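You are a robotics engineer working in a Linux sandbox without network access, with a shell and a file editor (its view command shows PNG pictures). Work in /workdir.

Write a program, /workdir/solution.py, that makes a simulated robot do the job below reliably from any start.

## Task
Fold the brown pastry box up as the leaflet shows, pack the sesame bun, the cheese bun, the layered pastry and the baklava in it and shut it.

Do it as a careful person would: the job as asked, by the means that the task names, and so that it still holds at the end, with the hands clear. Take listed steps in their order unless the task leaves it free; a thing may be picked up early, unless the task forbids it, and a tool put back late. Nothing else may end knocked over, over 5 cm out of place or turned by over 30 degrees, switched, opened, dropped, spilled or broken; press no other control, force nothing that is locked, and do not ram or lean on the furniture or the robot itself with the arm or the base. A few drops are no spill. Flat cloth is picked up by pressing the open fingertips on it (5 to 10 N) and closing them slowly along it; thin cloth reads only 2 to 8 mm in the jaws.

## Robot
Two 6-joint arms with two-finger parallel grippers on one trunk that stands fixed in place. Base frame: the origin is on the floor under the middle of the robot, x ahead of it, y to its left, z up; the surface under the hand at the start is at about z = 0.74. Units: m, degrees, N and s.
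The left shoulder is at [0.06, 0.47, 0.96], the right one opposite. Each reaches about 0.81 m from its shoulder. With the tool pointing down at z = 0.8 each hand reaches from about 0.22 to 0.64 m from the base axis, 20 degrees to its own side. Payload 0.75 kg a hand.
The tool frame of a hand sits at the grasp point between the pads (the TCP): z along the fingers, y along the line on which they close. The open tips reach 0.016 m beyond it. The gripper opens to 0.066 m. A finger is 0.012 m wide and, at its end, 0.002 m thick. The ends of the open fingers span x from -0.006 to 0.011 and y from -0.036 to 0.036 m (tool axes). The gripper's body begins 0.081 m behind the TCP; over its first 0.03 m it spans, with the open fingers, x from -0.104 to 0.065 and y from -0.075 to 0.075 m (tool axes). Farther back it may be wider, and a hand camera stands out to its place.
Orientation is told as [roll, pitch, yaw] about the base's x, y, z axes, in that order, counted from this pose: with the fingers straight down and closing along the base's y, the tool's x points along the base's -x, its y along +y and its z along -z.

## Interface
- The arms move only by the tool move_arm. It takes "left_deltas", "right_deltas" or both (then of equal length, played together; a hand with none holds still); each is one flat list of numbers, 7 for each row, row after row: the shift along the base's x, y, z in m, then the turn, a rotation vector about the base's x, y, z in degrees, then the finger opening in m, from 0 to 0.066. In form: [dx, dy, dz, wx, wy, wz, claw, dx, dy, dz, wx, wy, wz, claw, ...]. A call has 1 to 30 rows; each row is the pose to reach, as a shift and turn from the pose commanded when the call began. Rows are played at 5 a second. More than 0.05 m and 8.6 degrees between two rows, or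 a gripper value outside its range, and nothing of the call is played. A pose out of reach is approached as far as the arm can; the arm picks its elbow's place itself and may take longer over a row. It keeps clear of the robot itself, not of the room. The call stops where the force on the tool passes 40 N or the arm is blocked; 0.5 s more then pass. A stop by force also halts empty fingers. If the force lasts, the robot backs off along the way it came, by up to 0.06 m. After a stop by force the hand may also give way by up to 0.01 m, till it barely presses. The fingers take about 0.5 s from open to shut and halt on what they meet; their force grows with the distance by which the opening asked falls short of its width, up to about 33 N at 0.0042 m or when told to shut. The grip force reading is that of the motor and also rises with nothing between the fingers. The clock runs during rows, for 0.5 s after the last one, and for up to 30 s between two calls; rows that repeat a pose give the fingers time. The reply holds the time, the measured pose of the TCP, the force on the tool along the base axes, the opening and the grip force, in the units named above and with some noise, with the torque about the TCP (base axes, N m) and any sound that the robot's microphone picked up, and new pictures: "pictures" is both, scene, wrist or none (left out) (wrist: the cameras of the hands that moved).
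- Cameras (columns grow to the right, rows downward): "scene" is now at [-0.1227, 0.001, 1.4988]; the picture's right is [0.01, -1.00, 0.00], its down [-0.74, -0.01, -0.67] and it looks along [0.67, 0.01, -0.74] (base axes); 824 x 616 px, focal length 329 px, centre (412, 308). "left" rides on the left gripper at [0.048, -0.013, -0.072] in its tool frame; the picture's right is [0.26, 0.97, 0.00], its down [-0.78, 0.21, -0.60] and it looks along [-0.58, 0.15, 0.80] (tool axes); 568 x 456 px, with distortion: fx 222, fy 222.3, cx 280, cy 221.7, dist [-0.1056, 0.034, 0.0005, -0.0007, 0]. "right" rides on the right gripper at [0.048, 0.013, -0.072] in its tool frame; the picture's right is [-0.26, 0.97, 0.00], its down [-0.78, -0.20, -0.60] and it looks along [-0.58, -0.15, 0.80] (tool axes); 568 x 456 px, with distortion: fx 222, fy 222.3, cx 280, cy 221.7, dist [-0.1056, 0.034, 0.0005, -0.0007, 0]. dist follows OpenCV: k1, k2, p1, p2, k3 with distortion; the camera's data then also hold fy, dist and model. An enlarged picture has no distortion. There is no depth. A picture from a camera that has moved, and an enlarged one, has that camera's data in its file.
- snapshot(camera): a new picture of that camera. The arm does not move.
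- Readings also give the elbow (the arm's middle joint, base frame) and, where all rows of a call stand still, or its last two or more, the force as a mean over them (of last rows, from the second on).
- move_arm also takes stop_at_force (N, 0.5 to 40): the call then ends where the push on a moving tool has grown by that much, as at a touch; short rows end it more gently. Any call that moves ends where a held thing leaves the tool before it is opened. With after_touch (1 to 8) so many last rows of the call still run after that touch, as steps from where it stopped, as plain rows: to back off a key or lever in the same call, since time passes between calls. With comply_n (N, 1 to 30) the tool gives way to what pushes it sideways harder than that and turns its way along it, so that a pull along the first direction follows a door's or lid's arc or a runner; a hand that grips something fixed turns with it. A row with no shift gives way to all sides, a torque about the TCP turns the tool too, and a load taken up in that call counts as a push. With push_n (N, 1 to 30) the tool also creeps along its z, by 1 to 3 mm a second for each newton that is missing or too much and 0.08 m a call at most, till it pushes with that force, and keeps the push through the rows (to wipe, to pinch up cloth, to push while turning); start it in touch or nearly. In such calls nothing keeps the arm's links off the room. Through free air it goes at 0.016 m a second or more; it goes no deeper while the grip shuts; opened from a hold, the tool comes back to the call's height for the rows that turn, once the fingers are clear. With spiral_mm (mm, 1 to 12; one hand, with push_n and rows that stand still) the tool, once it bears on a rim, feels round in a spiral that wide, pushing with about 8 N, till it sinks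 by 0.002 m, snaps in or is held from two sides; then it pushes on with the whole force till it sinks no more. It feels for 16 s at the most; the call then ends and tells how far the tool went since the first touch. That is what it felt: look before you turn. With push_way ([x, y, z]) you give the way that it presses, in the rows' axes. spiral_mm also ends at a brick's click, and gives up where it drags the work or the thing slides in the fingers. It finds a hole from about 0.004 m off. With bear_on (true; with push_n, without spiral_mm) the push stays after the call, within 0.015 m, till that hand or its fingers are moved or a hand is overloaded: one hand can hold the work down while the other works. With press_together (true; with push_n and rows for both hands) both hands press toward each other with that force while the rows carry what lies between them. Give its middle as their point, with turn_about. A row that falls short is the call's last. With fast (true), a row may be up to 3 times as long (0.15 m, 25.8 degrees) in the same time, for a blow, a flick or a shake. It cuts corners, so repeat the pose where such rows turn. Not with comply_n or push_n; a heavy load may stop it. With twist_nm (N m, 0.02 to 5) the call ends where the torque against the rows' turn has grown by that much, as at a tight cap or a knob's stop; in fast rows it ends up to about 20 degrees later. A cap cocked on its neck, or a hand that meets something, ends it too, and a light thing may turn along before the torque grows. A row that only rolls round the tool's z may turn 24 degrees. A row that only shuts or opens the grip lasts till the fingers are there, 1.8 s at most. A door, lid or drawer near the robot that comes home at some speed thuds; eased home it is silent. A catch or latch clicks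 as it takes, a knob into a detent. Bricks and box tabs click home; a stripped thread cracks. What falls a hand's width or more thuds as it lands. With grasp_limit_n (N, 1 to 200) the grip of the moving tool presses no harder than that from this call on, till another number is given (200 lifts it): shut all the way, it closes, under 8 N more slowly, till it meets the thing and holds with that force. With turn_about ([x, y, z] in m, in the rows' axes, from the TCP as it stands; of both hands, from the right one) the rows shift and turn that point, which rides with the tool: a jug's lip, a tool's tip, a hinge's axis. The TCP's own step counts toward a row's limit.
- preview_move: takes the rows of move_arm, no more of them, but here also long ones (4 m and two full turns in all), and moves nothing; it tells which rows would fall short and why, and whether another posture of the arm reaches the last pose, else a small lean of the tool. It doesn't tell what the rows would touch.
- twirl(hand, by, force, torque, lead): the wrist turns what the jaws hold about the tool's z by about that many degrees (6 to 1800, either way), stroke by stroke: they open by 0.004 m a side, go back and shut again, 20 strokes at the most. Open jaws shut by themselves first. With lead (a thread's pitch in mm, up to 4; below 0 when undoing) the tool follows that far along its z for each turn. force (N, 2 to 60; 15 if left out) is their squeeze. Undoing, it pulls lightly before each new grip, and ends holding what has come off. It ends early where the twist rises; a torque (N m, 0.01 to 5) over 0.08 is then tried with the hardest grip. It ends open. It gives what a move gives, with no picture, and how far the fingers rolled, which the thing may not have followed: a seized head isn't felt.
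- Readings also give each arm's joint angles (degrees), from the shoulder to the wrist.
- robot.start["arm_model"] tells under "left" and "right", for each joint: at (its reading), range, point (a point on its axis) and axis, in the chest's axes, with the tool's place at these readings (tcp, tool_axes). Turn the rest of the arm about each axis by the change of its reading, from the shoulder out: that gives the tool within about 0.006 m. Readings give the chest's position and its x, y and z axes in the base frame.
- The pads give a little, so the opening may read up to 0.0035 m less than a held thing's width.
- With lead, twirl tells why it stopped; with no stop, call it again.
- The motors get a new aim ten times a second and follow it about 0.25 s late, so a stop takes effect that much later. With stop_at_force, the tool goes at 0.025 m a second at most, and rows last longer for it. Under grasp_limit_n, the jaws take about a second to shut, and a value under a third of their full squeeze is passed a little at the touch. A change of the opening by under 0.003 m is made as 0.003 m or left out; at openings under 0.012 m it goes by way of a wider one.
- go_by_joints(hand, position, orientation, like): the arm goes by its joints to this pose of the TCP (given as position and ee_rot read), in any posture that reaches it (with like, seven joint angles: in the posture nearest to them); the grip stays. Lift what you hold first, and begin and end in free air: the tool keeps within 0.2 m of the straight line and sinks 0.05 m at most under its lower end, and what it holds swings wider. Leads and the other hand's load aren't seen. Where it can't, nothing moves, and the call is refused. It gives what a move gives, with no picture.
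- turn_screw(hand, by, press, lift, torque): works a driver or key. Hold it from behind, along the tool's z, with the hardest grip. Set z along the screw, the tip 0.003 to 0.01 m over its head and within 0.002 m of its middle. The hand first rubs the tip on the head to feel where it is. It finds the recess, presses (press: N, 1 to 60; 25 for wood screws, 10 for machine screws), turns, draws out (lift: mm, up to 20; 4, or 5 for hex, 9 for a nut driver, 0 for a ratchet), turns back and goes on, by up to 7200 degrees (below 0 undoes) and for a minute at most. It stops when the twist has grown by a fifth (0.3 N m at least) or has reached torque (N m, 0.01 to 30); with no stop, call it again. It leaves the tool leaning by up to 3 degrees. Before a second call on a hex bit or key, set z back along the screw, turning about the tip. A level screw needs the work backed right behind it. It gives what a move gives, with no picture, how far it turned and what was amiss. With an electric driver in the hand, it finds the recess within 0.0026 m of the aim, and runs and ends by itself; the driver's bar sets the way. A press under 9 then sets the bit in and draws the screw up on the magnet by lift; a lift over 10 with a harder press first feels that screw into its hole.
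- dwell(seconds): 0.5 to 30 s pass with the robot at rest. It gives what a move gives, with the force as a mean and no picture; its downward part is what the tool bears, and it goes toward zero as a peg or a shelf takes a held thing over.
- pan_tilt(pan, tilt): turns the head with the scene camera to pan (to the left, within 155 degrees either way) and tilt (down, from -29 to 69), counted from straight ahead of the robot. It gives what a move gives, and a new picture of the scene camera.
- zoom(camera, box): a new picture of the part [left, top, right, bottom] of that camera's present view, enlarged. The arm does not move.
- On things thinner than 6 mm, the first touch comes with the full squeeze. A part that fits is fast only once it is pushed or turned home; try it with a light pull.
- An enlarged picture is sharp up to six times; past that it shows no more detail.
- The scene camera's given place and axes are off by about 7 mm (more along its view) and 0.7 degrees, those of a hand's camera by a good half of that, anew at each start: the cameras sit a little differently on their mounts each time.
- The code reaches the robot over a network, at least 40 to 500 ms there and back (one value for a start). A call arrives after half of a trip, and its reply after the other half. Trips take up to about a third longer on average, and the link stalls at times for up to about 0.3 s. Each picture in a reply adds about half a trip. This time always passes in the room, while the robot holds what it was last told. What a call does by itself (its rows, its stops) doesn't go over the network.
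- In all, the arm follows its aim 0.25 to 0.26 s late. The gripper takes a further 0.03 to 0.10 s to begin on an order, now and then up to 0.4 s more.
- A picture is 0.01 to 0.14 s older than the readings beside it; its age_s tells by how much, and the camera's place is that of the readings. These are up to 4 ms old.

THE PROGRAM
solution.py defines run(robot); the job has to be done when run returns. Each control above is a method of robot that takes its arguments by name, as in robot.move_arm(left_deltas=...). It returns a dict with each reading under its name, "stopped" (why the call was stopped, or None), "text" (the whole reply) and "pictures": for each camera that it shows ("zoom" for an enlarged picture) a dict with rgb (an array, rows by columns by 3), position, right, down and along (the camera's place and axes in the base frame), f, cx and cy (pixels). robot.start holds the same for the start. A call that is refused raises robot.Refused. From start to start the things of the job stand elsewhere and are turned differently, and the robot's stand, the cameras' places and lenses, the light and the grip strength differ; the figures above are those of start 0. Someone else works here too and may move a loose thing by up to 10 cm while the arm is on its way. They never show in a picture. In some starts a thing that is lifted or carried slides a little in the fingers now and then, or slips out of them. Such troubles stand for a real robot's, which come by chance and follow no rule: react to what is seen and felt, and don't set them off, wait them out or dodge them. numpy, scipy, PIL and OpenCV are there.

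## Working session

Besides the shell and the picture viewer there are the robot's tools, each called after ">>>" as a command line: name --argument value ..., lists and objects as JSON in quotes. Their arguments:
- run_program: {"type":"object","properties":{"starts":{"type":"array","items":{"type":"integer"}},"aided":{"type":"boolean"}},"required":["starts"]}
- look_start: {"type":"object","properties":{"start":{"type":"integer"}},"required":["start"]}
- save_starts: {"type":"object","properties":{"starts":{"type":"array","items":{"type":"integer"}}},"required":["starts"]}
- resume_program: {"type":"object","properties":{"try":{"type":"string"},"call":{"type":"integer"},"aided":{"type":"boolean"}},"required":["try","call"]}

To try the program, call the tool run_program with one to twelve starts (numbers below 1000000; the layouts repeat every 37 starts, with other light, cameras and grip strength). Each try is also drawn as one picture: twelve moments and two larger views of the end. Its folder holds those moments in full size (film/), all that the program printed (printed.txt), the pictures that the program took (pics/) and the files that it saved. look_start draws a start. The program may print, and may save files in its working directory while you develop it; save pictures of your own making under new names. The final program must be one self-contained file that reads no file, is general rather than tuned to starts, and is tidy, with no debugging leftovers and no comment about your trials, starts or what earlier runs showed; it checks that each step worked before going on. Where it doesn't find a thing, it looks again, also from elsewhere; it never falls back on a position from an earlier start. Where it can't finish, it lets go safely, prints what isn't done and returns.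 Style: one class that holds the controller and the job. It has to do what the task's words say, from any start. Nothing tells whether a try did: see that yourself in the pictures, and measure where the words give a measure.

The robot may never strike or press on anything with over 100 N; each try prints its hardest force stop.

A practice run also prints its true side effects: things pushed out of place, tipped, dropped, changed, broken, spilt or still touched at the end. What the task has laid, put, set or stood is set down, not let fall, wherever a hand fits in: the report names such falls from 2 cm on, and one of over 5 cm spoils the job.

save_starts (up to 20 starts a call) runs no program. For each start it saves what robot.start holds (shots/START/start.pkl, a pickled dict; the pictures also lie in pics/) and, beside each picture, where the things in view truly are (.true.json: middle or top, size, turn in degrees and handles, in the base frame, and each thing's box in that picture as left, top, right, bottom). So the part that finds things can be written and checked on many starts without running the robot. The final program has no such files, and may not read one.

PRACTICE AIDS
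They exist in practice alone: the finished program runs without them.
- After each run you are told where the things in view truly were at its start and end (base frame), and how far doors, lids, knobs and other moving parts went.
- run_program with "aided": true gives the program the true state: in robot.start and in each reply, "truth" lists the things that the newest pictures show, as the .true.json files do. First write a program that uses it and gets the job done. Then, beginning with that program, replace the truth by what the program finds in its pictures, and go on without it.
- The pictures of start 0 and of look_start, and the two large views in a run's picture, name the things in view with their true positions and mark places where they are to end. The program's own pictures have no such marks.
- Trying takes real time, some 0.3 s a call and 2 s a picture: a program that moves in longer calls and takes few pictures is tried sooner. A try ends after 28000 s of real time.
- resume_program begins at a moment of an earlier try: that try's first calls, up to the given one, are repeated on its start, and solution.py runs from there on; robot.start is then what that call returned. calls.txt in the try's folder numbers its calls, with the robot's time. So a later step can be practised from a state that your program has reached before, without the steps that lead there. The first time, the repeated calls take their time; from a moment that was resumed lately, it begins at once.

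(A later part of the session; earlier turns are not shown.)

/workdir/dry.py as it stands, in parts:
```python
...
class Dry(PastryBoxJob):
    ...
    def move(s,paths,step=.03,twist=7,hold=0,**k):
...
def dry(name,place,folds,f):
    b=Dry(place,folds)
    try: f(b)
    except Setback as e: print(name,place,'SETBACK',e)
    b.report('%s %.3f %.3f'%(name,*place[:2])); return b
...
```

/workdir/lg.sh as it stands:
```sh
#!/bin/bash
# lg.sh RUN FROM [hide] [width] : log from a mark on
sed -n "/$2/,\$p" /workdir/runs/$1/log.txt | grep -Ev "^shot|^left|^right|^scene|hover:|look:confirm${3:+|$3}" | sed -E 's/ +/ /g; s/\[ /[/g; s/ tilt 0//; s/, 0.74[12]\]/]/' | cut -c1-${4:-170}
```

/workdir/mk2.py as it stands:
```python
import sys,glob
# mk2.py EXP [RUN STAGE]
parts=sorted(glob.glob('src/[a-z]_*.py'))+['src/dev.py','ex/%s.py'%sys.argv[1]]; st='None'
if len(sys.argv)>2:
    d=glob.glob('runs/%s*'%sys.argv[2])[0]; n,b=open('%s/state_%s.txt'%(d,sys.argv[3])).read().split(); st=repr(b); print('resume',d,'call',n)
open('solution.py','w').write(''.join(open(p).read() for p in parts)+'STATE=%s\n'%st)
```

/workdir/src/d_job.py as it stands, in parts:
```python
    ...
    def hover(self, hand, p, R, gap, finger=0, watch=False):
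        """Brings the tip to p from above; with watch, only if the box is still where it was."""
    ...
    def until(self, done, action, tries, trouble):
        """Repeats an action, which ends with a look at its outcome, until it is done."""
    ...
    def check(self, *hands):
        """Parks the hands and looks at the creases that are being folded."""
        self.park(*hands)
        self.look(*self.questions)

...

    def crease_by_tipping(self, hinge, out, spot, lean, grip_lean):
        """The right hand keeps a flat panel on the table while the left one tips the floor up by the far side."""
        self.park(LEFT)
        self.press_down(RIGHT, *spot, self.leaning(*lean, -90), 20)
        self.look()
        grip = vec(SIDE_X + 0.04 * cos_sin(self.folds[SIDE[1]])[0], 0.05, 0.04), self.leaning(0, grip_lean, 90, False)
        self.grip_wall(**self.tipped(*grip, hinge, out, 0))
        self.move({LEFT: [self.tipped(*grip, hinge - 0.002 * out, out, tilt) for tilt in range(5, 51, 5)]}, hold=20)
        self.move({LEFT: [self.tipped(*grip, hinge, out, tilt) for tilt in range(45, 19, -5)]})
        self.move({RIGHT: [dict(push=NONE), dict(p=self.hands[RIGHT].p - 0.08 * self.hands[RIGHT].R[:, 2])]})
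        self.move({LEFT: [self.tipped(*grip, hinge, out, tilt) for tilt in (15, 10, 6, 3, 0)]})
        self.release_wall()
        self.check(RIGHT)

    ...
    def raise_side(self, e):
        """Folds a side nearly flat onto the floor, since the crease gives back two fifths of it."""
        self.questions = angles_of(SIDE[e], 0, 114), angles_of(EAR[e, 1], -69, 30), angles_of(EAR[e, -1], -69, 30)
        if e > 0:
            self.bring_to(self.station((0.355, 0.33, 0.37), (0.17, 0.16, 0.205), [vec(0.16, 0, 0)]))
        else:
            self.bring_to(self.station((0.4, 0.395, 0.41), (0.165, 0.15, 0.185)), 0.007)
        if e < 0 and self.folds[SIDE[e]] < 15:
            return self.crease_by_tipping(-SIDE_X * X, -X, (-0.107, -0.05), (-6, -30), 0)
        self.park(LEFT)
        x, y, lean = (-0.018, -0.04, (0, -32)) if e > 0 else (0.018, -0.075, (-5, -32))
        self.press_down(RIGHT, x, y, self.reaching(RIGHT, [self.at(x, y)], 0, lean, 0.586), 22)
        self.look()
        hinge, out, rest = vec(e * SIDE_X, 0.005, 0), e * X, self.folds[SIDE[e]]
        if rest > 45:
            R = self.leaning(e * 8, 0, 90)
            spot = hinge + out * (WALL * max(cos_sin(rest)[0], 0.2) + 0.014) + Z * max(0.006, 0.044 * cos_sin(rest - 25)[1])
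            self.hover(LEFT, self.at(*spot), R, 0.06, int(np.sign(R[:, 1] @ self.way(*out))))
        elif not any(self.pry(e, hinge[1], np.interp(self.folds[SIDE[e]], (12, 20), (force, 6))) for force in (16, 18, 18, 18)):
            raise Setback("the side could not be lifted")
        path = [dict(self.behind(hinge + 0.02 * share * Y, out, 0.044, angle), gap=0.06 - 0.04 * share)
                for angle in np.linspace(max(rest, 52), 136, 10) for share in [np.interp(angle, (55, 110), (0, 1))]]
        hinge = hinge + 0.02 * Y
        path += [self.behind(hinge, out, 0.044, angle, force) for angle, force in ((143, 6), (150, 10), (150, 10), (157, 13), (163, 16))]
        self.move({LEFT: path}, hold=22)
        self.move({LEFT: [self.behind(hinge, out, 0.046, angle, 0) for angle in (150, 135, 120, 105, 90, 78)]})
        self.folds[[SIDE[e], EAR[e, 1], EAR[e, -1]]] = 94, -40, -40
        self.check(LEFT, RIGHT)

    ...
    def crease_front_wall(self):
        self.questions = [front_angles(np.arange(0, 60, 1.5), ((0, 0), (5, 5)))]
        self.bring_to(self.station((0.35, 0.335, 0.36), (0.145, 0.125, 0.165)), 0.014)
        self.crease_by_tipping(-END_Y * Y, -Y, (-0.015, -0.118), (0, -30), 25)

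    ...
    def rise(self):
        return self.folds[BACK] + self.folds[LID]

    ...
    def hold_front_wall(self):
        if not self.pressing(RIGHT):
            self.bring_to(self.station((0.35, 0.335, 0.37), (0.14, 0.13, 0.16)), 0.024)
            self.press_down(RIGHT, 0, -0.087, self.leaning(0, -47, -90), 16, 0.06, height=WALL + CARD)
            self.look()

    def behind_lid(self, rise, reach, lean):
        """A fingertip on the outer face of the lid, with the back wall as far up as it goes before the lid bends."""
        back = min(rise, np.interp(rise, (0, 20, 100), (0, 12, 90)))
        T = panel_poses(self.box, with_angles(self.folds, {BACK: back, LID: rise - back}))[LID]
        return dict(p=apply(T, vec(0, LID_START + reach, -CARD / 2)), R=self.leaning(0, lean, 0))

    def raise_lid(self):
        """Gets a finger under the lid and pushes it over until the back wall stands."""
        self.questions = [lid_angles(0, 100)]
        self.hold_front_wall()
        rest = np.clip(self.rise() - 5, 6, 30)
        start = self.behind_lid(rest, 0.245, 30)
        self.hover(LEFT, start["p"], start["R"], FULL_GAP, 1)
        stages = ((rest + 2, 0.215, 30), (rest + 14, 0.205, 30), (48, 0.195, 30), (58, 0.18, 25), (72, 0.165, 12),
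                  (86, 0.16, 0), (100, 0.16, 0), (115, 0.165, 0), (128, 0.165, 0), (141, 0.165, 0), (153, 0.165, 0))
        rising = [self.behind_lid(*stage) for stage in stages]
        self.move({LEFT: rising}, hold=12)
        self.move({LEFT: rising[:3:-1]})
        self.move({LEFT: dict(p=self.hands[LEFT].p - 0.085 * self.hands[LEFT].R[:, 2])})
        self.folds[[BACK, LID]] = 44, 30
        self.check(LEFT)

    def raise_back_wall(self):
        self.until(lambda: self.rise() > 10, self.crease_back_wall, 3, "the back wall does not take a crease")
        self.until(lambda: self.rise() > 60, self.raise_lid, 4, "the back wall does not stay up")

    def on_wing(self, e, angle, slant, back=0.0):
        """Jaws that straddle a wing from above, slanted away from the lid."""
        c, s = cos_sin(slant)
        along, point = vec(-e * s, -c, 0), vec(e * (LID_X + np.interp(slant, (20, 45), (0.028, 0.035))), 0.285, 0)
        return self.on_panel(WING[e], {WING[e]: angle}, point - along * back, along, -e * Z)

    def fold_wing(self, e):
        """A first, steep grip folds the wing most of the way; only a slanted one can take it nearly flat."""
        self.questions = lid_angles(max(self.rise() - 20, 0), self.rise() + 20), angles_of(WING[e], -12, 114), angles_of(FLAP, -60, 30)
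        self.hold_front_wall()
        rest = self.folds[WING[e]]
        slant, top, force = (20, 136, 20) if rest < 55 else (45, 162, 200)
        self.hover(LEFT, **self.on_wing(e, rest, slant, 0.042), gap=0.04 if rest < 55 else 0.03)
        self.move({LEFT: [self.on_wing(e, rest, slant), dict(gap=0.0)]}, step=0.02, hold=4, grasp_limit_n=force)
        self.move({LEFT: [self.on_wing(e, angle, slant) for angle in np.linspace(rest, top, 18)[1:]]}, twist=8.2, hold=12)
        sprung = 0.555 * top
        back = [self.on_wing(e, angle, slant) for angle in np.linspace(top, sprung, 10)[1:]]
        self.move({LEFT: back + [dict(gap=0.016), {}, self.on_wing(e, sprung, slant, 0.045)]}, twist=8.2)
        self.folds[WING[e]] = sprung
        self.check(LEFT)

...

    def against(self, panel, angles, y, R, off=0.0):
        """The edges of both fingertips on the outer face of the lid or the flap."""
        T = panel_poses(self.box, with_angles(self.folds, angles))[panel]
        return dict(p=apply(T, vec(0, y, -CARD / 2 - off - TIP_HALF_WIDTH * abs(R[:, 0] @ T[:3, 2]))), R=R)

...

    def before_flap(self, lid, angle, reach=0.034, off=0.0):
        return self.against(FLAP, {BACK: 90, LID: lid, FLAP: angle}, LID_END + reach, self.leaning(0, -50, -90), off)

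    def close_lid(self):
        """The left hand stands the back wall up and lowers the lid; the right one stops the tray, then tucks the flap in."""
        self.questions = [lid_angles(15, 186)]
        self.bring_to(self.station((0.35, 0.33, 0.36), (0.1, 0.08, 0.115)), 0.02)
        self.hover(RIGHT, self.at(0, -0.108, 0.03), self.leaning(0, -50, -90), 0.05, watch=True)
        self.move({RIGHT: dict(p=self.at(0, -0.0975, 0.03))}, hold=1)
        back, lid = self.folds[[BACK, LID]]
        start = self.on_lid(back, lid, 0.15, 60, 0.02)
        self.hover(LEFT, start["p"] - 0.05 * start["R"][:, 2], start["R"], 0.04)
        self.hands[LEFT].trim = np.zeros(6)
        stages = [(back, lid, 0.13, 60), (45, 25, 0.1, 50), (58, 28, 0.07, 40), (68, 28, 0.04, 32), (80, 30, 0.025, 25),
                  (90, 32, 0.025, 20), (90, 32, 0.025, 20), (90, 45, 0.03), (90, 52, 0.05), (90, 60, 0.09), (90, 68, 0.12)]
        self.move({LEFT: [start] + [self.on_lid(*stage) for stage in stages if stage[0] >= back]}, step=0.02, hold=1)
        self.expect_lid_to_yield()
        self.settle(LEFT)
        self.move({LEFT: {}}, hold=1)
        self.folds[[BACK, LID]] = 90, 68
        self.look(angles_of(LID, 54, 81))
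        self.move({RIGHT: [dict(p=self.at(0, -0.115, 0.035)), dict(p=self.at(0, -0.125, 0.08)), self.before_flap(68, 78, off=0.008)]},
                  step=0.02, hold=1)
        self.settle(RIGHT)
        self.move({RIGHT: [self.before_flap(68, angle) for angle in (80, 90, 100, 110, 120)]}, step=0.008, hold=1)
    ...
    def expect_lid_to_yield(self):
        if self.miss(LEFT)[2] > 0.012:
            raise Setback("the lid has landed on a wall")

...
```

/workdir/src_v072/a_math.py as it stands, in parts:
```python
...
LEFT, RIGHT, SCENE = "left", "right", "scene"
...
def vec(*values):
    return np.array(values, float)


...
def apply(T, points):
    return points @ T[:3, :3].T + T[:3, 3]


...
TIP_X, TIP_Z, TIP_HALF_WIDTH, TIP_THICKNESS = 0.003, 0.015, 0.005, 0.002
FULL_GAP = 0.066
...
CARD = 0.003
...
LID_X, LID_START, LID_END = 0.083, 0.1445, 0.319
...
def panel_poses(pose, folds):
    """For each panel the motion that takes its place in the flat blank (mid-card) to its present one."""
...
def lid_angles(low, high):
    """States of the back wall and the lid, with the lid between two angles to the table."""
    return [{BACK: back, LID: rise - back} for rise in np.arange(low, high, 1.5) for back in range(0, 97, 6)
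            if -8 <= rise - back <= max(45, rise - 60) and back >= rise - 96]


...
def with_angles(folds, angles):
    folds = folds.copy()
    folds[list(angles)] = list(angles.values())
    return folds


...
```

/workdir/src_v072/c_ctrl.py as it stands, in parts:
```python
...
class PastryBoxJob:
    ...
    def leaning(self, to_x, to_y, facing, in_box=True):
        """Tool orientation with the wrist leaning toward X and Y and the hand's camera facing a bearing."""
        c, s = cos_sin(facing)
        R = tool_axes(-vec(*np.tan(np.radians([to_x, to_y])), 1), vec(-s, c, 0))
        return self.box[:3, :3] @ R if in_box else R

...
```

```bash
cd /workdir && python3 - <<'EOF'
p='src/d_job.py'; s=open(p).read()
s=s.replace("def crease_by_tipping(self, hinge, out, spot, lean, grip_lean):","def crease_by_tipping(self, hinge, out, spot, lean, R):")
s=s.replace("0.05, 0.04), self.leaning(0, grip_lean, 90, False)","0.05, 0.04), R")
s=s.replace("(-0.107, -0.05), (-6, -30), 0)","(-0.107, -0.05), (-4, -30), self.leaning(0, 0, -90, False))")
s=s.replace("(-0.015, -0.118), (0, -30), 25)","(-0.015, -0.118), (0, -30), self.leaning(0, 30, 90, False))")
a=s.index('    def raise_lid(self):'); b=s.index('    def on_wing(self')
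s=s[:a]+'''    def raise_lid(self):
        """Gets a finger under the lid and pushes it up until the back wall stands."""
        self.questions = [lid_angles(0, 100)]
        self.hold_front_wall()
        rest = np.clip(self.rise() - 5, 6, 30)
        start = self.behind_lid(rest, 0.245, 30)
        self.hover(LEFT, start["p"], start["R"], FULL_GAP, 1)
        stages = ((rest + 2, 0.215, 30), (rest + 14, 0.205, 30), (48, 0.195, 30), (58, 0.18, 25), (72, 0.165, 12),
                  (86, 0.16, 0), (100, 0.16, 0), (115, 0.165, 0), (126, 0.165, 0))
        rising = [self.behind_lid(*stage) for stage in stages]
        self.move({LEFT: rising}, hold=12)
        self.move({LEFT: rising[:2:-1]})
        self.move({LEFT: dict(p=self.hands[LEFT].p - 0.085 * self.hands[LEFT].R[:, 2])})
        self.folds[[BACK, LID]] = 37, 15
        self.check(LEFT)

    def against(self, panel, angles, y, R, off=0.0):
        """The edges of both fingertips on the outer face of the lid or the flap."""
        T = panel_poses(self.box, with_angles(self.folds, angles))[panel]
        return dict(p=apply(T, vec(0, y, -CARD / 2 - off - TIP_HALF_WIDTH * abs(R[:, 0] @ T[:3, 2]))), R=R)

    def on_lid(self, back, lid, reach, lean=15, off=0.0):
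        return self.against(LID, {BACK: back, LID: lid}, LID_START + reach, self.leaning(0, lean, 90), off)

    def get_behind_lid(self):
        """Brings the left hand behind the raised lid; gives its way from there, on which the back wall stands up first."""
        back, lid = self.folds[[BACK, LID]]
        start = self.on_lid(back, lid, 0.15, 60, 0.02)
        self.hover(LEFT, start["p"] - 0.075 * start["R"][:, 2], start["R"], 0.04)
        self.hands[LEFT].trim = np.zeros(6)
        stages = [(back, lid, 0.13, 60), (45, 25, 0.1, 50), (58, 28, 0.07, 40), (68, 28, 0.04, 32), (80, 30, 0.025, 25),
                  (90, 32, 0.025, 20), (90, 32, 0.025, 20), (90, 45, 0.03), (90, 52, 0.05), (90, 60, 0.09)]
        return [start] + [self.on_lid(*stage) for stage in stages if stage[0] >= back]

    def crease_lid(self):
        """Folds the lid well over the tray, so that it stays about upright afterwards."""
        self.questions = [lid_angles(30, 110)]
        self.hold_front_wall()
        path = self.get_behind_lid() + [self.on_lid(90, 65, 0.11)]
        self.move({LEFT: path}, step=0.02, hold=12)
        self.move({LEFT: path[::-1]})
        self.folds[[BACK, LID]] = 44, 32
        self.check(LEFT)

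    def raise_back_wall(self):
        self.until(lambda: self.rise() > 10, self.crease_back_wall, 3, "the back wall does not take a crease")
        self.until(lambda: self.rise() > 42, self.raise_lid, 4, "the back wall does not come up")
        self.until(lambda: self.rise() > 64, self.crease_lid, 3, "the back wall does not stay up")

'''+s[b:]
a=s.rindex('    def against(self, panel'); b=s.index('    def before_flap(self')
s=s[:a]+s[b:]
a=s.index('        back, lid = self.folds[[BACK, LID]]\n        start = self.on_lid(back, lid, 0.15, 60, 0.02)\n        self.hover(LEFT, start["p"] - 0.05'); b=s.index('        self.expect_lid_to_yield()')
s=s[:a]+'        self.move({LEFT: self.get_behind_lid() + [self.on_lid(90, 68, 0.12)]}, step=0.02, hold=1)\n'+s[b:]
open(p,'w').write(s)
EOF
cat > t32.py <<'EOF'
from dry import *
for place in ((.4,.165,0),(.41,.185,0),(.395,.15,0)):
    dry('tip near',place,{7:94,11:-40,12:-40},lambda b:b.raise_side(-1))
for place in ((.35,.145,0),(.335,.125,0),(.36,.165,0)):
    dry('tip front',place,EARS,lambda b:b.crease_front_wall())
    dry('lid',place,{**TRAY,4:17},lambda b:b.raise_lid())
    dry('lid2',place,{**TRAY,4:37,5:15},lambda b:b.crease_lid())
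EOF
python3 t32.py; cat src/[a-z]_*.py | sed -n 1329,1334p
```

```text
tip near 0.400 0.165 l reach 0.317..0.505(lift:819) hands 61(crease_by_tipping:1191) plat 109 J2 -21 J3 128 J4 -77..0 J5 33..86 J6 -58..32
tip near 0.400 0.165 r reach 0.377..0.528(travel:804) hands 71(crease_by_tipping:1193) plat 31 J2 -21 J3 114 J4 0..19 J5 28..86 J6 -56..147
tip near 0.410 0.185 l reach 0.306..0.504(lift:819) hands 61(crease_by_tipping:1191) plat 116 J2 -21 J3 130 J4 -80..0 J5 31..86 J6 -61..32
tip near 0.410 0.185 r reach 0.377..0.550(travel:804) hands 71(crease_by_tipping:1193) plat 41 J2 -21 J3 114 J4 0..17 J5 32..86 J6 -56..148
tip near 0.395 0.150 l reach 0.326..0.509(lift:819) hands 61(crease_by_tipping:1191) plat 106 J2 -21 J3 126 J4 -75..0 J5 35..86 J6 -56..32
tip near 0.395 0.150 r reach 0.377..0.512(travel:804) hands 71(crease_by_tipping:1193) plat 26 J2 -21 J3 114 J4 0..21 J5 25..86 J6 -56..145
tip front 0.350 0.145 l reach 0.377..0.579(crease_by_tipping:1191) hands 71(crease_by_tipping:1191) plat 181 J2 -21 J3 114 J4 -13..46 J5 39..99 J6 32..138
tip front 0.350 0.145 r reach 0.377..0.479(travel:804) hands 125(crease_by_tipping:1193) plat 80 J2 -21 J3 114 J4 0..38 J5 27..86 J6 -56..125
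lid 0.350 0.145 l reach 0.314..0.501(raise_lid:1403) hands 42(raise_lid:1403) plat 116 J2 -21 J3 128 J4 0..35 J5 54..86 J6 -47..51
lid 0.350 0.145 r reach 0.381..0.470(travel:804) hands 300(travel:804) plat 96 J2 -18 J3 113 J4 2..74 J5 28..84 J6 -49..89
lid2 0.350 0.145 l reach 0.294..0.409(crease_lid:1432) hands 71(crease_lid:1432) plat 112 J2 -21 J3 133 J4 0..62 J5 36..96 J6 32..123
lid2 0.350 0.145 r reach 0.381..0.470(travel:804) hands 300(travel:804) plat 96 J2 -18 J3 113 J4 2..74 J5 28..84 J6 -49..89
tip front 0.335 0.125 l reach 0.377..0.585(crease_by_tipping:1191) hands 71(crease_by_tipping:1191) plat 166 J2 -21 J3 114 J4 -12..47 J5 37..101 J6 32..140
tip front 0.335 0.125 r reach 0.377..0.454(travel:804) hands 125(crease_by_tipping:1193) plat 65 J2 -21 J3 114 J4 0..43 J5 24..86 J6 -56..122
lid 0.335 0.125 l reach 0.294..0.507(raise_lid:1403) hands 42(raise_lid:1403) plat 103 J2 -21 J3 133 J4 0..37 J5 52..86 J6 -47..53
lid 0.335 0.125 r reach 0.380..0.445(travel:804) hands 300(travel:804) plat 81 J2 -18 J3 113 J4 3..81 J5 27..84 J6 -49..82
lid2 0.335 0.125 l reach 0.278..0.412(crease_lid:1432) hands 71(crease_lid:1432) plat 99 J2 -21 J3 136 J4 0..65 J5 34..94 J6 31..127
lid2 0.335 0.125 r reach 0.380..0.445(travel:804) hands 300(travel:804) plat 81 J2 -18 J3 113 J4 3..81 J5 27..84 J6 -49..82
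tip front 0.360 0.165 l reach 0.377..0.571(crease_by_tipping:1191) hands 71(crease_by_tipping:1191) plat 191 J2 -21 J3 114 J4 -13..45 J5 40..96 J6 32..136
tip front 0.360 0.165 r reach 0.377..0.501(travel:804) hands 125(crease_by_tipping:1193) plat 90 J2 -21 J3 114 J4 0..34 J5 30..86 J6 -56..128
lid 0.360 0.165 l reach 0.330..0.493(raise_lid:1403) hands 42(raise_lid:1403) plat 125 J2 -21 J3 125 J4 0..33 J5 57..86 J6 -48..48
lid 0.360 0.165 r reach 0.382..0.492(travel:804) hands 300(travel:804) plat 106 J2 -18 J3 113 J4 2..68 J5 28..84 J6 -49..95
lid2 0.360 0.165 l reach 0.304..0.403(crease_lid:1432) hands 71(crease_lid:1432) plat 120 J2 -21 J3 130 J4 0..59 J5 38..98 J6 32..119
lid2 0.360 0.165 r reach 0.382..0.492(travel:804) hands 300(travel:804) plat 106 J2 -18 J3 113 J4 2..68 J5 28..84 J6 -49..95
        self.hover(RIGHT, start["p"] + self.way(0, -1, stages[0][0] / 60) * 0.018, start["R"], start["gap"], 1)
        self.move({RIGHT: [self.roll_pose(angle, *stages[0]) for angle in (*np.arange(front + 4, 84, 8), 88)]}, step=0.015)
        path = [self.roll_pose(90, *stage) for stage in stages[1:] for _ in range(1 + (stage[0] >= 120))]
        self.move({RIGHT: path}, step=0.01, twist=6, grasp_limit_n=200)
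        self.move({RIGHT: dict(gap=0.004)}, hold=5)
        squeezed = self.hands[RIGHT].p
```

```bash
cd /workdir && python3 mk2.py full && python3 -m py_compile solution.py
```

```text
(no output)
```

>>> run_program --starts '[1,16,19,13]' --aided true

```text
start 1: the program ran to its end; ended at 400 s after 171 calls; force stops 0; side effects: none; picture: runs/074_start1/film.png
truly, at the start (base frame, m): brown pastry box middle [0.452, 0.129, 0.741], turned -12.0 degrees; sesame bun middle [0.425, -0.237, 0.759], turned -153.0 degrees; brown pastry box inside top [0.452, 0.131, 0.743], turned -12.0 degrees; cheese bun middle [0.399, -0.367, 0.759], turned -153.0 degrees; layered pastry middle [0.352, -0.274, 0.757], turned -153.0 degrees; baklava middle [0.472, -0.33, 0.756], turned -153.0 degrees; brown pastry box left front ear middle [0.317, 0.038, 0.741], turned to -0.0 degrees (shut 90.0, open 0.0); brown pastry box front wall middle [0.427, 0.013, 0.741], turned to -0.0 degrees (shut 90.0, open 0.0); brown pastry box wall top middle [0.421, -0.016, 0.741], turned to -0.0 degrees (shut 90.0, open 0.0); brown pastry box inner wall middle [0.415, -0.045, 0.741], turned to -0.0 degrees (shut 90.0, open 0.0); brown pastry box left side middle [0.341, 0.153, 0.741], turned to 0.0 degrees (shut 90.0, open 0.0); pastry pan middle [0.412, -0.302, 0.744], turned -153.0 degrees; brown pastry box right front ear middle [0.538, -0.01, 0.741], turned to -0.0 degrees (shut 90.0, open 0.0); brown pastry box right side middle [0.562, 0.105, 0.741], turned to 0.0 degrees (shut 90.0, open 0.0); brown pastry box left back ear middle [0.366, 0.268, 0.741], turned to 0.0 degrees (shut 90.0, open 0.0); brown pastry box back wall middle [0.477, 0.245, 0.741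], turned to -0.0 degrees (shut 90.0, open 0.0)
truly, at the end (base frame, m): brown pastry box middle [0.401, 0.167, 0.741], turned 0.0 degrees; sesame bun middle [0.425, -0.237, 0.759], turned -153.0 degrees; brown pastry box inside top [0.401, 0.168, 0.743], turned 0.0 degrees; cheese bun middle [0.399, -0.367, 0.759], turned -153.0 degrees; layered pastry middle [0.352, -0.274, 0.757], turned -153.0 degrees; baklava middle [0.472, -0.33, 0.756], turned -153.0 degrees; brown pastry box lid flap middle [0.399, 0.506, 0.742], turned to 0.0 degrees (shut 90.0, open 0.0); brown pastry box left lid wing middle [0.297, 0.401, 0.743], turned to 1.4 degrees (shut 90.0, open 0.0); brown pastry box lid middle [0.399, 0.398, 0.742], turned to -1.9 degrees (shut 90.0, open 0.0); brown pastry box left back ear middle [0.289, 0.284, 0.75], turned to 0.3 degrees (shut 90.0, open 0.0); brown pastry box right lid wing middle [0.502, 0.402, 0.742], turned to 0.1 degrees (shut 90.0, open 0.0); pastry pan middle [0.412, -0.302, 0.744], turned -153.0 degrees; brown pastry box back wall middle [0.4, 0.285, 0.742], turned to 1.5 degrees (shut 90.0, open 0.0); brown pastry box right back ear middle [0.507, 0.277, 0.768], turned to -43.0 degrees (shut 90.0, open 0.0)
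truly, parts that move: brown pastry box left front ear turns from 90 (shut) to 0 (open) degrees: -0 at the start, -0 to 0.7 on the way, 0.7 at the end; brown pastry box front wall turns from 90 (shut) to 0 (open) degrees: -0 at the start, -0 to 2.9 on the way, 0.3 at the end; brown pastry box wall top turns from 90 (shut) to 0 (open) degrees: -0 at the start, -0.1 to -0 on the way, -0.1 at the end; brown pastry box inner wall turns from 90 (shut) to 0 (open) degrees: -0 at the start, -0 to 0.1 on the way, 0 at the end; brown pastry box left side turns from 90 (shut) to 0 (open) degrees: 0 at the start, 0 to 49.6 on the way, 19.4 at the end; brown pastry box right front ear turns from 90 (shut) to 0 (open) degrees: -0 at the start, -78.9 to -0 on the way, -42.9 at the end; brown pastry box right side turns from 90 (shut) to 0 (open) degrees: 0 at the start, 0 to 161.6 on the way, 89.1 at the end; brown pastry box left back ear turns from 90 (shut) to 0 (open) degrees: 0 at the start, 0 to 0.3 on the way, 0.3 at the end

start 16: the program ran to its end; ended at 751 s after 331 calls; force stops 3, the hardest at 40 N; side effects: none; picture: runs/074_start16/film.png
truly, at the start (base frame, m): brown pastry box middle [0.282, 0.054, 0.741], turned 11.0 degrees; sesame bun middle [0.353, -0.289, 0.759], turned -114.0 degrees; brown pastry box inside top [0.282, 0.055, 0.743], turned 11.0 degrees; cheese bun middle [0.415, -0.405, 0.759], turned -114.0 degrees; layered pastry middle [0.32, -0.364, 0.757], turned -114.0 degrees; baklava middle [0.448, -0.33, 0.756], turned -114.0 degrees; brown pastry box front wall middle [0.304, -0.063, 0.741], turned to -0.0 degrees (shut 90.0, open 0.0); brown pastry box wall top middle [0.309, -0.092, 0.741], turned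 to -0.0 degrees (shut 90.0, open 0.0); brown pastry box inner wall middle [0.315, -0.121, 0.741], turned to -0.0 degrees (shut 90.0, open 0.0); brown pastry box left front ear middle [0.192, -0.083, 0.741], turned to -0.0 degrees (shut 90.0, open 0.0); brown pastry box right front ear middle [0.415, -0.041, 0.741], turned to -0.0 degrees (shut 90.0, open 0.0); brown pastry box left side middle [0.171, 0.033, 0.741], turned to 0.0 degrees (shut 90.0, open 0.0); brown pastry box right side middle [0.393, 0.074, 0.741], turned to 0.0 degrees (shut 90.0, open 0.0); brown pastry box back wall middle [0.26, 0.17, 0.741], turned to -0.0 degrees (shut 90.0, open 0.0); pastry pan middle [0.384, -0.347, 0.744], turned -114.0 degrees; brown pastry box left back ear middle [0.149, 0.148, 0.741], turned to 0.0 degrees (shut 90.0, open 0.0)
truly, at the end (base frame, m): brown pastry box middle [0.36, 0.142, 0.741], turned -3.0 degrees; sesame bun middle [0.353, -0.289, 0.759], turned -114.0 degrees; brown pastry box inside top [0.36, 0.144, 0.743], turned -3.0 degrees; cheese bun middle [0.415, -0.405, 0.759], turned -114.0 degrees; layered pastry middle [0.32, -0.364, 0.757], turned -114.0 degrees; baklava middle [0.448, -0.33, 0.756], turned -114.0 degrees; brown pastry box lid flap middle [0.375, 0.482, 0.745], turned to 0.5 degrees (shut 90.0, open 0.0); brown pastry box left lid wing middle [0.268, 0.381, 0.745], turned to 1.2 degrees (shut 90.0, open 0.0); brown pastry box lid middle [0.37, 0.373, 0.744], turned to -1.9 degrees (shut 90.0, open 0.0); pastry pan middle [0.384, -0.347, 0.744], turned -114.0 degrees; red napkin middle [0.529, 0.625, 0.761], its own corners [[0.513, 0.625, 0.751], [0.618, 0.63, 0.741], [0.481, 0.562, 0.752], [0.424, 0.611, 0.741]], 18% lying open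; brown pastry box right lid wing middle [0.473, 0.372, 0.744], turned to 0.1 degrees (shut 90.0, open 0.0); brown pastry box left back ear middle [0.307, 0.235, 0.767], turned to 86.9 degrees (shut 90.0, open 0.0); brown pastry box back wall middle [0.365, 0.26, 0.743], turned to 2.3 degrees (shut 90.0, open 0.0); brown pastry box right back ear middle [0.42, 0.23, 0.767], turned to 85.9 degrees (shut 90.0, open 0.0)
truly, parts that move: brown pastry box front wall turns from 90 (shut) to 0 (open) degrees: -0 at the start, -3.3 to 90.6 on the way, 51.7 at the end; brown pastry box wall top turns from 90 (shut) to 0 (open) degrees: -0 at the start, -0.1 to 80.6 on the way, 52.1 at the end; brown pastry box inner wall turns from 90 (shut) to 0 (open) degrees: -0 at the start, -0 to 109 on the way, 54.8 at the end; brown pastry box left front ear turns from 90 (shut) to 0 (open) degrees: -0 at the start, -78.9 to 152.6 on the way, 88.4 at the end; brown pastry box right front ear turns from 90 (shut) to 0 (open) degrees: -0 at the start, -78.9 to 152 on the way, 88.5 at the end; brown pastry box left side turns from 90 (shut) to 0 (open) degrees: 0 at the start, 0 to 161.3 on the way, 91.4 at the end; brown pastry box right side turns from 90 (shut) to 0 (open) degrees: 0 at the start, 0 to 161.6 on the way, 91.8 at the end; brown pastry box back wall turns from 90 (shut) to 0 (open) degrees: -0 at the start, -0.2 to 19.3 on the way, 2.3 at the end

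start 19: the program ran to its end; ended at 522 s after 219 calls; force stops 0; side effects: none; picture: runs/074_start19/film.png
truly, at the start (base frame, m): brown pastry box middle [0.419, 0.117, 0.741], turned 35.0 degrees; sesame bun middle [0.539, -0.251, 0.759], turned 135.0 degrees; brown pastry box inside top [0.418, 0.119, 0.743], turned 35.0 degrees; cheese bun middle [0.407, -0.267, 0.759], turned 135.0 degrees; layered pastry middle [0.481, -0.193, 0.757], turned 135.0 degrees; baklava middle [0.465, -0.325, 0.756], turned 135.0 degrees; brown pastry box left side middle [0.325, 0.053, 0.741], turned to 0.0 degrees (shut 90.0, open 0.0); pastry pan middle [0.473, -0.259, 0.744], turned 135.0 degrees; brown pastry box left front ear middle [0.392, -0.044, 0.741], turned to -0.0 degrees (shut 90.0, open 0.0); brown pastry box left back ear middle [0.259, 0.15, 0.741], turned to 0.0 degrees (shut 90.0, open 0.0); brown pastry box front wall middle [0.486, 0.02, 0.741], turned to -0.0 degrees (shut 90.0, open 0.0); brown pastry box back wall middle [0.352, 0.215, 0.741], turned to -0.0 degrees (shut 90.0, open 0.0); brown pastry box wall top middle [0.503, -0.005, 0.741], turned to -0.0 degrees (shut 90.0, open 0.0); brown pastry box inner wall middle [0.519, -0.029, 0.741], turned to -0.0 degrees (shut 90.0, open 0.0); brown pastry box right side middle [0.512, 0.181, 0.741], turned to -0.0 degrees (shut 90.0, open 0.0); brown pastry box right front ear middle [0.578, 0.085, 0.741], turned to -0.0 degrees (shut 90.0, open 0.0)
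truly, at the end (base frame, m): brown pastry box middle [0.457, -0.109, 0.763], turned 10.0 degrees; sesame bun middle [0.539, -0.251, 0.759], turned 135.0 degrees; brown pastry box inside top [0.457, -0.107, 0.764], turned 10.0 degrees; cheese bun middle [0.407, -0.267, 0.759], turned 135.0 degrees; baklava middle [0.465, -0.325, 0.756], turned 135.0 degrees; brown pastry box left front ear middle [0.416, -0.201, 0.805], turned to 87.4 degrees (shut 90.0, open 0.0); brown pastry box inner wall middle [0.474, -0.198, 0.845], turned to 36.6 degrees (shut 90.0, open 0.0); brown pastry box front wall middle [0.476, -0.211, 0.803], turned to 50.0 degrees (shut 90.0, open 0.0); pastry pan middle [0.473, -0.259, 0.744], turned 135.0 degrees; brown pastry box lid flap middle [0.396, 0.223, 0.742], turned to 0.2 degrees (shut 90.0, open 0.0)
truly, parts that move: brown pastry box left side turns from 90 (shut) to 0 (open) degrees: 0 at the start, 0 to 160.9 on the way, 90.2 at the end; brown pastry box left front ear turns from 90 (shut) to 0 (open) degrees: -0 at the start, -78.3 to 153.5 on the way, 87.4 at the end; brown pastry box left back ear turns from 90 (shut) to 0 (open) degrees: 0 at the start, -78.2 to 155 on the way, 86.4 at the end; brown pastry box front wall turns from 90 (shut) to 0 (open) degrees: -0 at the start, -2 to 88.9 on the way, 50 at the end; brown pastry box back wall turns from 90 (shut) to 0 (open) degrees: -0 at the start, -0.1 to 18.9 on the way, 7.5 at the end; brown pastry box wall top turns from 90 (shut) to 0 (open) degrees: -0 at the start, -0.1 to 93.4 on the way, 52.9 at the end; brown pastry box inner wall turns from 90 (shut) to 0 (open) degrees: -0 at the start, -0 to 68.7 on the way, 36.6 at the end; brown pastry box right side turns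 from 90 (shut) to 0 (open) degrees: -0 at the start, -0 to 161.6 on the way, 90.2 at the end

start 13: the program ran to its end; ended at 465 s after 181 calls; force stops 0; side effects: none; picture: runs/074_start13/film.png
truly, at the start (base frame, m): brown pastry box middle [0.521, 0.216, 0.741], turned 9.0 degrees; sesame bun middle [0.482, -0.166, 0.759], turned -14.0 degrees; brown pastry box inside top [0.521, 0.218, 0.743], turned 9.0 degrees; cheese bun middle [0.587, -0.085, 0.759], turned -14.0 degrees; layered pastry middle [0.561, -0.186, 0.757], turned -14.0 degrees; baklava middle [0.507, -0.065, 0.756], turned -14.0 degrees; pastry pan middle [0.534, -0.125, 0.744], turned -14.0 degrees; brown pastry box left front ear middle [0.428, 0.082, 0.741], turned to -0.0 degrees (shut 90.0, open 0.0); brown pastry box left side middle [0.409, 0.199, 0.741], turned to 0.0 degrees (shut 90.0, open 0.0); brown pastry box inner wall middle [0.549, 0.041, 0.741], turned to -0.0 degrees (shut 90.0, open 0.0); brown pastry box left back ear middle [0.391, 0.315, 0.741], turned to 0.0 degrees (shut 90.0, open 0.0); brown pastry box wall top middle [0.544, 0.07, 0.741], turned to -0.0 degrees (shut 90.0, open 0.0); brown pastry box front wall middle [0.539, 0.099, 0.741], turned to -0.0 degrees (shut 90.0, open 0.0)
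truly, at the end (base frame, m): brown pastry box middle [0.388, 0.189, 0.741], turned 0.0 degrees; sesame bun middle [0.485, -0.18, 0.759], turned -11.0 degrees; brown pastry box inside top [0.388, 0.19, 0.743], turned 0.0 degrees; cheese bun middle [0.585, -0.094, 0.759], turned -11.0 degrees; layered pastry middle [0.565, -0.196, 0.757], turned -11.0 degrees; baklava middle [0.505, -0.078, 0.756], turned -11.0 degrees; brown pastry box lid flap middle [0.387, 0.528, 0.742], turned to 0.1 degrees (shut 90.0, open 0.0); brown pastry box left lid wing middle [0.284, 0.423, 0.743], turned to 1.3 degrees (shut 90.0, open 0.0); brown pastry box lid middle [0.387, 0.42, 0.743], turned to -2.1 degrees (shut 90.0, open 0.0); brown pastry box left back ear middle [0.276, 0.306, 0.75], turned to 0.2 degrees (shut 90.0, open 0.0); brown pastry box right lid wing middle [0.49, 0.424, 0.743], turned to 0.1 degrees (shut 90.0, open 0.0); brown pastry box back wall middle [0.387, 0.307, 0.742], turned to 1.8 degrees (shut 90.0, open 0.0); brown pastry box right back ear middle [0.494, 0.298, 0.768], turned to -43.2 degrees (shut 90.0, open 0.0); brown pastry box left side middle [0.276, 0.188, 0.75], turned to 19.2 degrees (shut 90.0, open 0.0)
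truly, parts that move: brown pastry box left front ear turns from 90 (shut) to 0 (open) degrees: -0 at the start, -0 to 0.2 on the way, 0.2 at the end; brown pastry box left side turns from 90 (shut) to 0 (open) degrees: 0 at the start, 0 to 49 on the way, 19.2 at the end; brown pastry box inner wall turns from 90 (shut) to 0 (open) degrees: -0 at the start, -0 to 0.1 on the way, 0 at the end; brown pastry box left back ear turns from 90 (shut) to 0 (open) degrees: 0 at the start, 0 to 0.3 on the way, 0.2 at the end; brown pastry box wall top turns from 90 (shut) to 0 (open) degrees: -0 at the start, -0.1 to -0 on the way, -0 at the end; brown pastry box front wall turns from 90 (shut) to 0 (open) degrees: -0 at the start, -0 to 3 on the way, 0.2 at the end; brown pastry box left lid wing turns from 90 (shut) to 0 (open) degrees: 0 at the start, 0 to 1.4 on the way, 1.3 at the end; brown pastry box lid flap turns from 90 (shut) to 0 (open) degrees: 0 at the start, 0 to 0.1 on the way, 0.1 at the end
```

```bash
cd /workdir; ./lg.sh 074_start1/ 's1 call' 'pry:|drag:' 190 | cut -c1-190 | head -60
```

```text
===== s1 call 19 t 68.8
 bring_to [355. 170. 0.] from [446.3 127. -12.2]
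[23] press_down:1062 l B [-43.9 179.6 3. ] err [-4. -0.4 0. ] F [-7. 0.4 19.3] g 0.0 q [23 33 104 -1 42 54]
[27] press_down:1062 r B [-41.3 -169.4 3.3] err [-1.3 -1.5 0.3] F [0.3 1.9 12.9] g 0.0 q [54 52 65 3 62 46]
 > look:bring_to [30] true [0.375, 0.171] -3.0 est-true [-6.2 -1.5] -3.3 q 0.99 
[34] press_down:1062 l B [-21.2 181. 3.4] err [-2.1 1.1 0.4] F [-1.9 -0.2 12.6] g 0.0 q [21 22 127 -1 30 62]
[38] press_down:1062 r B [1.6 -169.4 3.4] err [1.4 -1.4 0.4] F [-1.3 -4.3 16.3] g 0.0 q [57 57 55 3 66 39]
 > look:bring_to [41] true [0.367, 0.172] -2.0 est-true [-6.3 -1.8] -2.1 q 0.99 
[46] press_down:1062 r B [-18.1 -38.6 3.5] err [-0.2 1.3 -0.5] F [0.3 -1.5 25.6] g 0.0 q [60 61 54 26 37 45]
 > look:raise_side [47] true [0.367, 0.173] -2.0 est-true [-5.7 -1.7] -2.0 q 0.99 
 > look:pry [55] true [0.365, 0.174] -1.0 est-true [-5.5 -1.7] -1.1 q 0.98 S+=8/8
[61] raise_side:1255 l B [42.4 18.2 17.3] err [-2.5 -6.8 1.5] F [3.1 1.2 24.9] g 19.1 q [38 37 93 5 56 122]
[62] raise_side:1256 l B [97.2 21.6 48. ] err [-0.3 -3.4 1.8] F [-4.2 2.7 0.6] g 19.4 q [34 40 80 4 66 119]
 > look:check [65] true [0.363, 0.172] -1.0 est-true [-6. -2.] -0.8 q 0.90 S+=93/94 E+f=-43/-43 E+b=-43/-43
 bring_to [400. 165. 0.] from [357. 170. -0.8]
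[69] grip_wall:1117 l B [80.1 0. 36.3] err [-3.1 0.3 -3.7] F [-1.4 2. 0.7] g 2.0 q [38 39 85 -1 56 127]
[70] lead:1129 l B [128. -1.8 40. ] err [2.2 2. 0. ] F [-4.1 2.6 1.1] g 2.0 q [35 45 72 -1 62 124]
[71] release_wall:1120 l B [85.7 1.7 40.2] err [2.5 2. 0.2] F [-4.2 3.2 0.7] g 25.9 q [35 45 72 -1 62 124]
 > look:bring_to [74] true [0.404, 0.168] 0.0 est-true [-6.3 -2.3] -0.4 q 0.90 S+=89/94 E+f=-43/-43 E+b=-43/-43
[79] press_down:1062 r B [-111.4 -50.5 5.7] err [-3.2 -0.6 0.1] F [-0.9 -2.7 23.7] g 0.0 q [65 52 71 22 27 140]
 > look:crease_by_tipping [80] true [0.404, 0.168] 0.0 est-true [-6.1 -1.6] -0.4 q 0.88 S+=89/94 E+f=-43/-43 E+b=-43/-43
[84] grip_wall:1117 l B [84.5 52.5 35.7] err [1.6 2.8 -4.3] F [2. 0.9 -0.4] g 2.2 q [31 41 81 -1 57 -60]
[85] crease_by_tipping:1191 l B [-4.2 50.9 157.7] err [2.8 0.9 3.1] F [4.3 -4.5 -3. ] g 2.2 q [57 7 129 -80 40 29]
[86] crease_by_tipping:1192 l B [61.7 54.4 93.9] err [1.9 4.4 -1.9] F [-3.5 3.8 0.2] g 2.2 q [38 23 103 -20 39 -39]
[87] crease_by_tipping:1193 r B [-112.2 -88.8 78.5] err [0.8 1.9 3.8] F [2.3 5. -1.7] g 0.0 q [64 38 84 21 29 140]
[88] crease_by_tipping:1194 l B [83.8 49.6 41.6] err [0.1 -0.4 1.6] F [-3.4 2.3 0.2] g 2.0 q [31 40 81 -1 58 -60]
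[89] release_wall:1120 l B [84.3 48.9 41.7] err [0.6 -1.1 1.7] F [-2.4 0.8 0.8] g 25.9 q [31 40 81 -1 58 -60]
 > look:check [96] true [0.4, 0.167] 0.0 est-true [-5. -1.5] -0.3 q 0.75 bw=1/0 lid=-2/0 S+=88?/94 S-=20?/58 W-=1/0 E+f=-43?/-43 E+b=-43/-43 E-f=1?/-3 E-b=0/-5
 bring_to [400. 165. 0.] from [395. 165.5 -0.3]
[100] press_down:1062 r B [16.5 -72.4 3.8] err [-1. 2.6 -0.7] F [2.8 3.9 18.3] g 0.0 q [52 61 54 28 37 34]
 > look:raise_side [101] true [0.4, 0.167] 0.0 est-true [-5.2 -1.4] -0.3 q 0.76 bw=1/0 lid=-2?/0 S+=88/94 S-=20/58 W-=1?/0 E+f=-43/-43 E+b=-43/-43 E-f=1/-3 E-b=0/-5
[105] raise_side:1255 l B [-42.3 33.7 4.9] err [2.6 8.7 -10.9] F [-0.9 2.1 1.4] g 19.3 q [45 29 112 -11 34 143]
[106] raise_side:1256 l B [-95.6 24.3 47.8] err [1.9 -0.7 1.6] F [2.8 -2.7 -2.2] g 19.3 q [52 18 120 -12 36 149]
 > look:check [109] true [0.401, 0.165] 0.0 est-true [-5.5 -2. ] -0.3 q 0.76 bw=1/0 lid=-2/0 S+=88/94 S-=19/58 W-=1/0 E+f=-43/-43 E+b=-43/-43 E-f=1/-3 E-b=0/-5
 bring_to [400. 165. 0.] from [395.5 163. -0.3]
[113] press_down:1062 r B [17.7 -72.1 3.8] err [-0.2 3.1 -0.7] F [2. 3.9 18.7] g 0.0 q [52 60 55 28 36 33]
 > look:raise_side [114] true [0.401, 0.165] 0.0 est-true [-5.7 -1.9] -0.3 q 0.75 bw=1/0 lid=-2?/0 S+=88/94 S-=19/58 W-=1?/0 E+f=-43/-43 E+b=-43/-43 E-f=1/-3 E-b=0/-5
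[118] raise_side:1255 l B [-40.5 36.6 8.1] err [4.4 11.6 -7.7] F [-2. 1.4 1.4] g 19.6 q [44 29 112 -11 34 142]
[119] raise_side:1256 l B [-95. 25.4 49.9] err [2.5 0.4 3.8] F [1.8 -3.4 -1.6] g 19.6 q [52 18 119 -11 36 148]
 > look:check [122] true [0.401, 0.163] 0.0 est-true [-5.5 -2.1] -0.3 q 0.73 bw=1/0 lid=-2/0 S+=88/94 S-=19/58 W-=1/0 E+f=-43/-43 E+b=-43/-43 E-f=1/-3 E-b=0/-4
 bring_to [400. 165. 0.] from [395.5 160.9 -0.3]
[126] press_down:1062 r B [15.7 -73.3 3.7] err [-2.2 1.8 -0.8] F [0.6 3.6 23.2] g 0.0 q [52 60 57 28 36 33]
 > look:raise_side [127] true [0.401, 0.163] 0.0 est-true [-5.6 -2. ] -0.3 q 0.77 bw=1/0 lid=-2?/0 S+=88/94 S-=19/58 W-=1?/0 E+f=-43/-43 E+b=-43/-43 E-f=1/-3 E-b=0/-4
[131] raise_side:1255 l B [-43.8 35.5 4.8] err [1.1 10.5 -11. ] F [-1.4 2.3 1.4] g 20.0 q [45 29 111 -11 34 142]
[132] raise_side:1256 l B [-96.7 24.9 47.6] err [0.9 -0.1 1.4] F [2.3 -3.3 -2.7] g 20.0 q [52 19 119 -11 36 149]
 > look:check [135] true [0.401, 0.161] 0.0 est-true [-5.1 -2.1] -0.3 q 0.76 bw=2/0 lid=-2/0 S+=88/94 S-=19/58 W-=1/0 E+f=-43/-43 E+b=-43/-43 E-f=1/-3 E-b=0/-4
 bring_to [400. 165. 0.] from [395.9 158.9 -0.3]
[139] grip_wall:1117 l B [80.6 -0.6 34.5] err [-3.1 -0.5 -5.5] F [1.9 -2.4 1.3] g 2.2 q [37 45 72 -1 62 125]
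[140] lead:1129 l B [85.5 8.7 34.8] err [-2.2 2.3 -5.2] F [1.1 -1.4 -0.5] g 2.0 q [36 45 73 -1 62 125]
[141] release_wall:1120 l B [82.1 3.2 34.6] err [-1.6 3.3 -5.4] F [-1.1 -0.7 0. ] g 25.9 q [36 45 73 -1 62 125]
 > look:bring_to [144] true [0.399, 0.169] 0.0 est-true [-5.3 -1.9] 0.1 q 0.79 bw=2/0 lid=-2/0 S+=89/94 S-=20/58 W-=1/0 E+f=-43/-43 E+b=-43/-43 E-f=1/-3 E-b=0/-4
[148] press_down:1062 r B [15.7 -72.7 3.7] err [-2.2 2.3 -0.8] F [-4.9 -5.5 25.4] g 0.0 q [52 61 53 28 38 34]
 > look:raise_side [149] true [0.4, 0.17] 0.0 est-true [-5.7 -1.7] 0.2 q 0.79 bw=2/0 lid=-2?/0 S+=89/94 S-=20/58 W-=1?/0 E+f=-43/-43 E+b=-43/-43 E-f=1/-3 E-b=0/-4
[153] raise_side:1255 l B [-41.8 34.4 5.4] err [3.1 9.4 -10.4] F [-1.3 0.6 0.4] g 20.2 q [44 29 112 -11 34 142]
[154] raise_side:1256 l B [-96.4 23.8 47.8] err [1.2 -1.2 1.6] F [2. -2.9 -1.8] g 20.2 q [52 18 120 -12 36 149]
 > look:check [157] true [0.4, 0.169] 0.0 est-true [-5.1 -2.4] 0.3 q 0.72 bw=2/0 lid=-2/0 S+=89/94 S-=19/58 W-=1/0 E+f=-43/-43 E+b=-43/-43 E-f=1/-3 E-b=0/-6
 bring_to [400. 165. 0.] from [394.9 166.6 0.3]
[161] press_down:1062 r B [17.5 -73.4 3.6] err [-0.5 1.6 -0.9] F [1.6 1.5 25.4] g 0.0 q [52 61 53 28 38 34]
 > look:raise_side [162] true [0.4, 0.169] 0.0 est-true [-5.2 -2.2] 0.3 q 0.78 bw=2/0 lid=-2?/0 S+=89/94 S-=19/58 W-=1?/0 E+f=-43/-43 E+b=-43/-43 E-f=1/-3 E-b=0/-6
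[166] raise_side:1255 l B [-43.7 34.2 6. ] err [1.1 9.2 -9.8] F [-0.6 1.5 1.9] g 21.4 q [45 29 112 -11 34 142]
```

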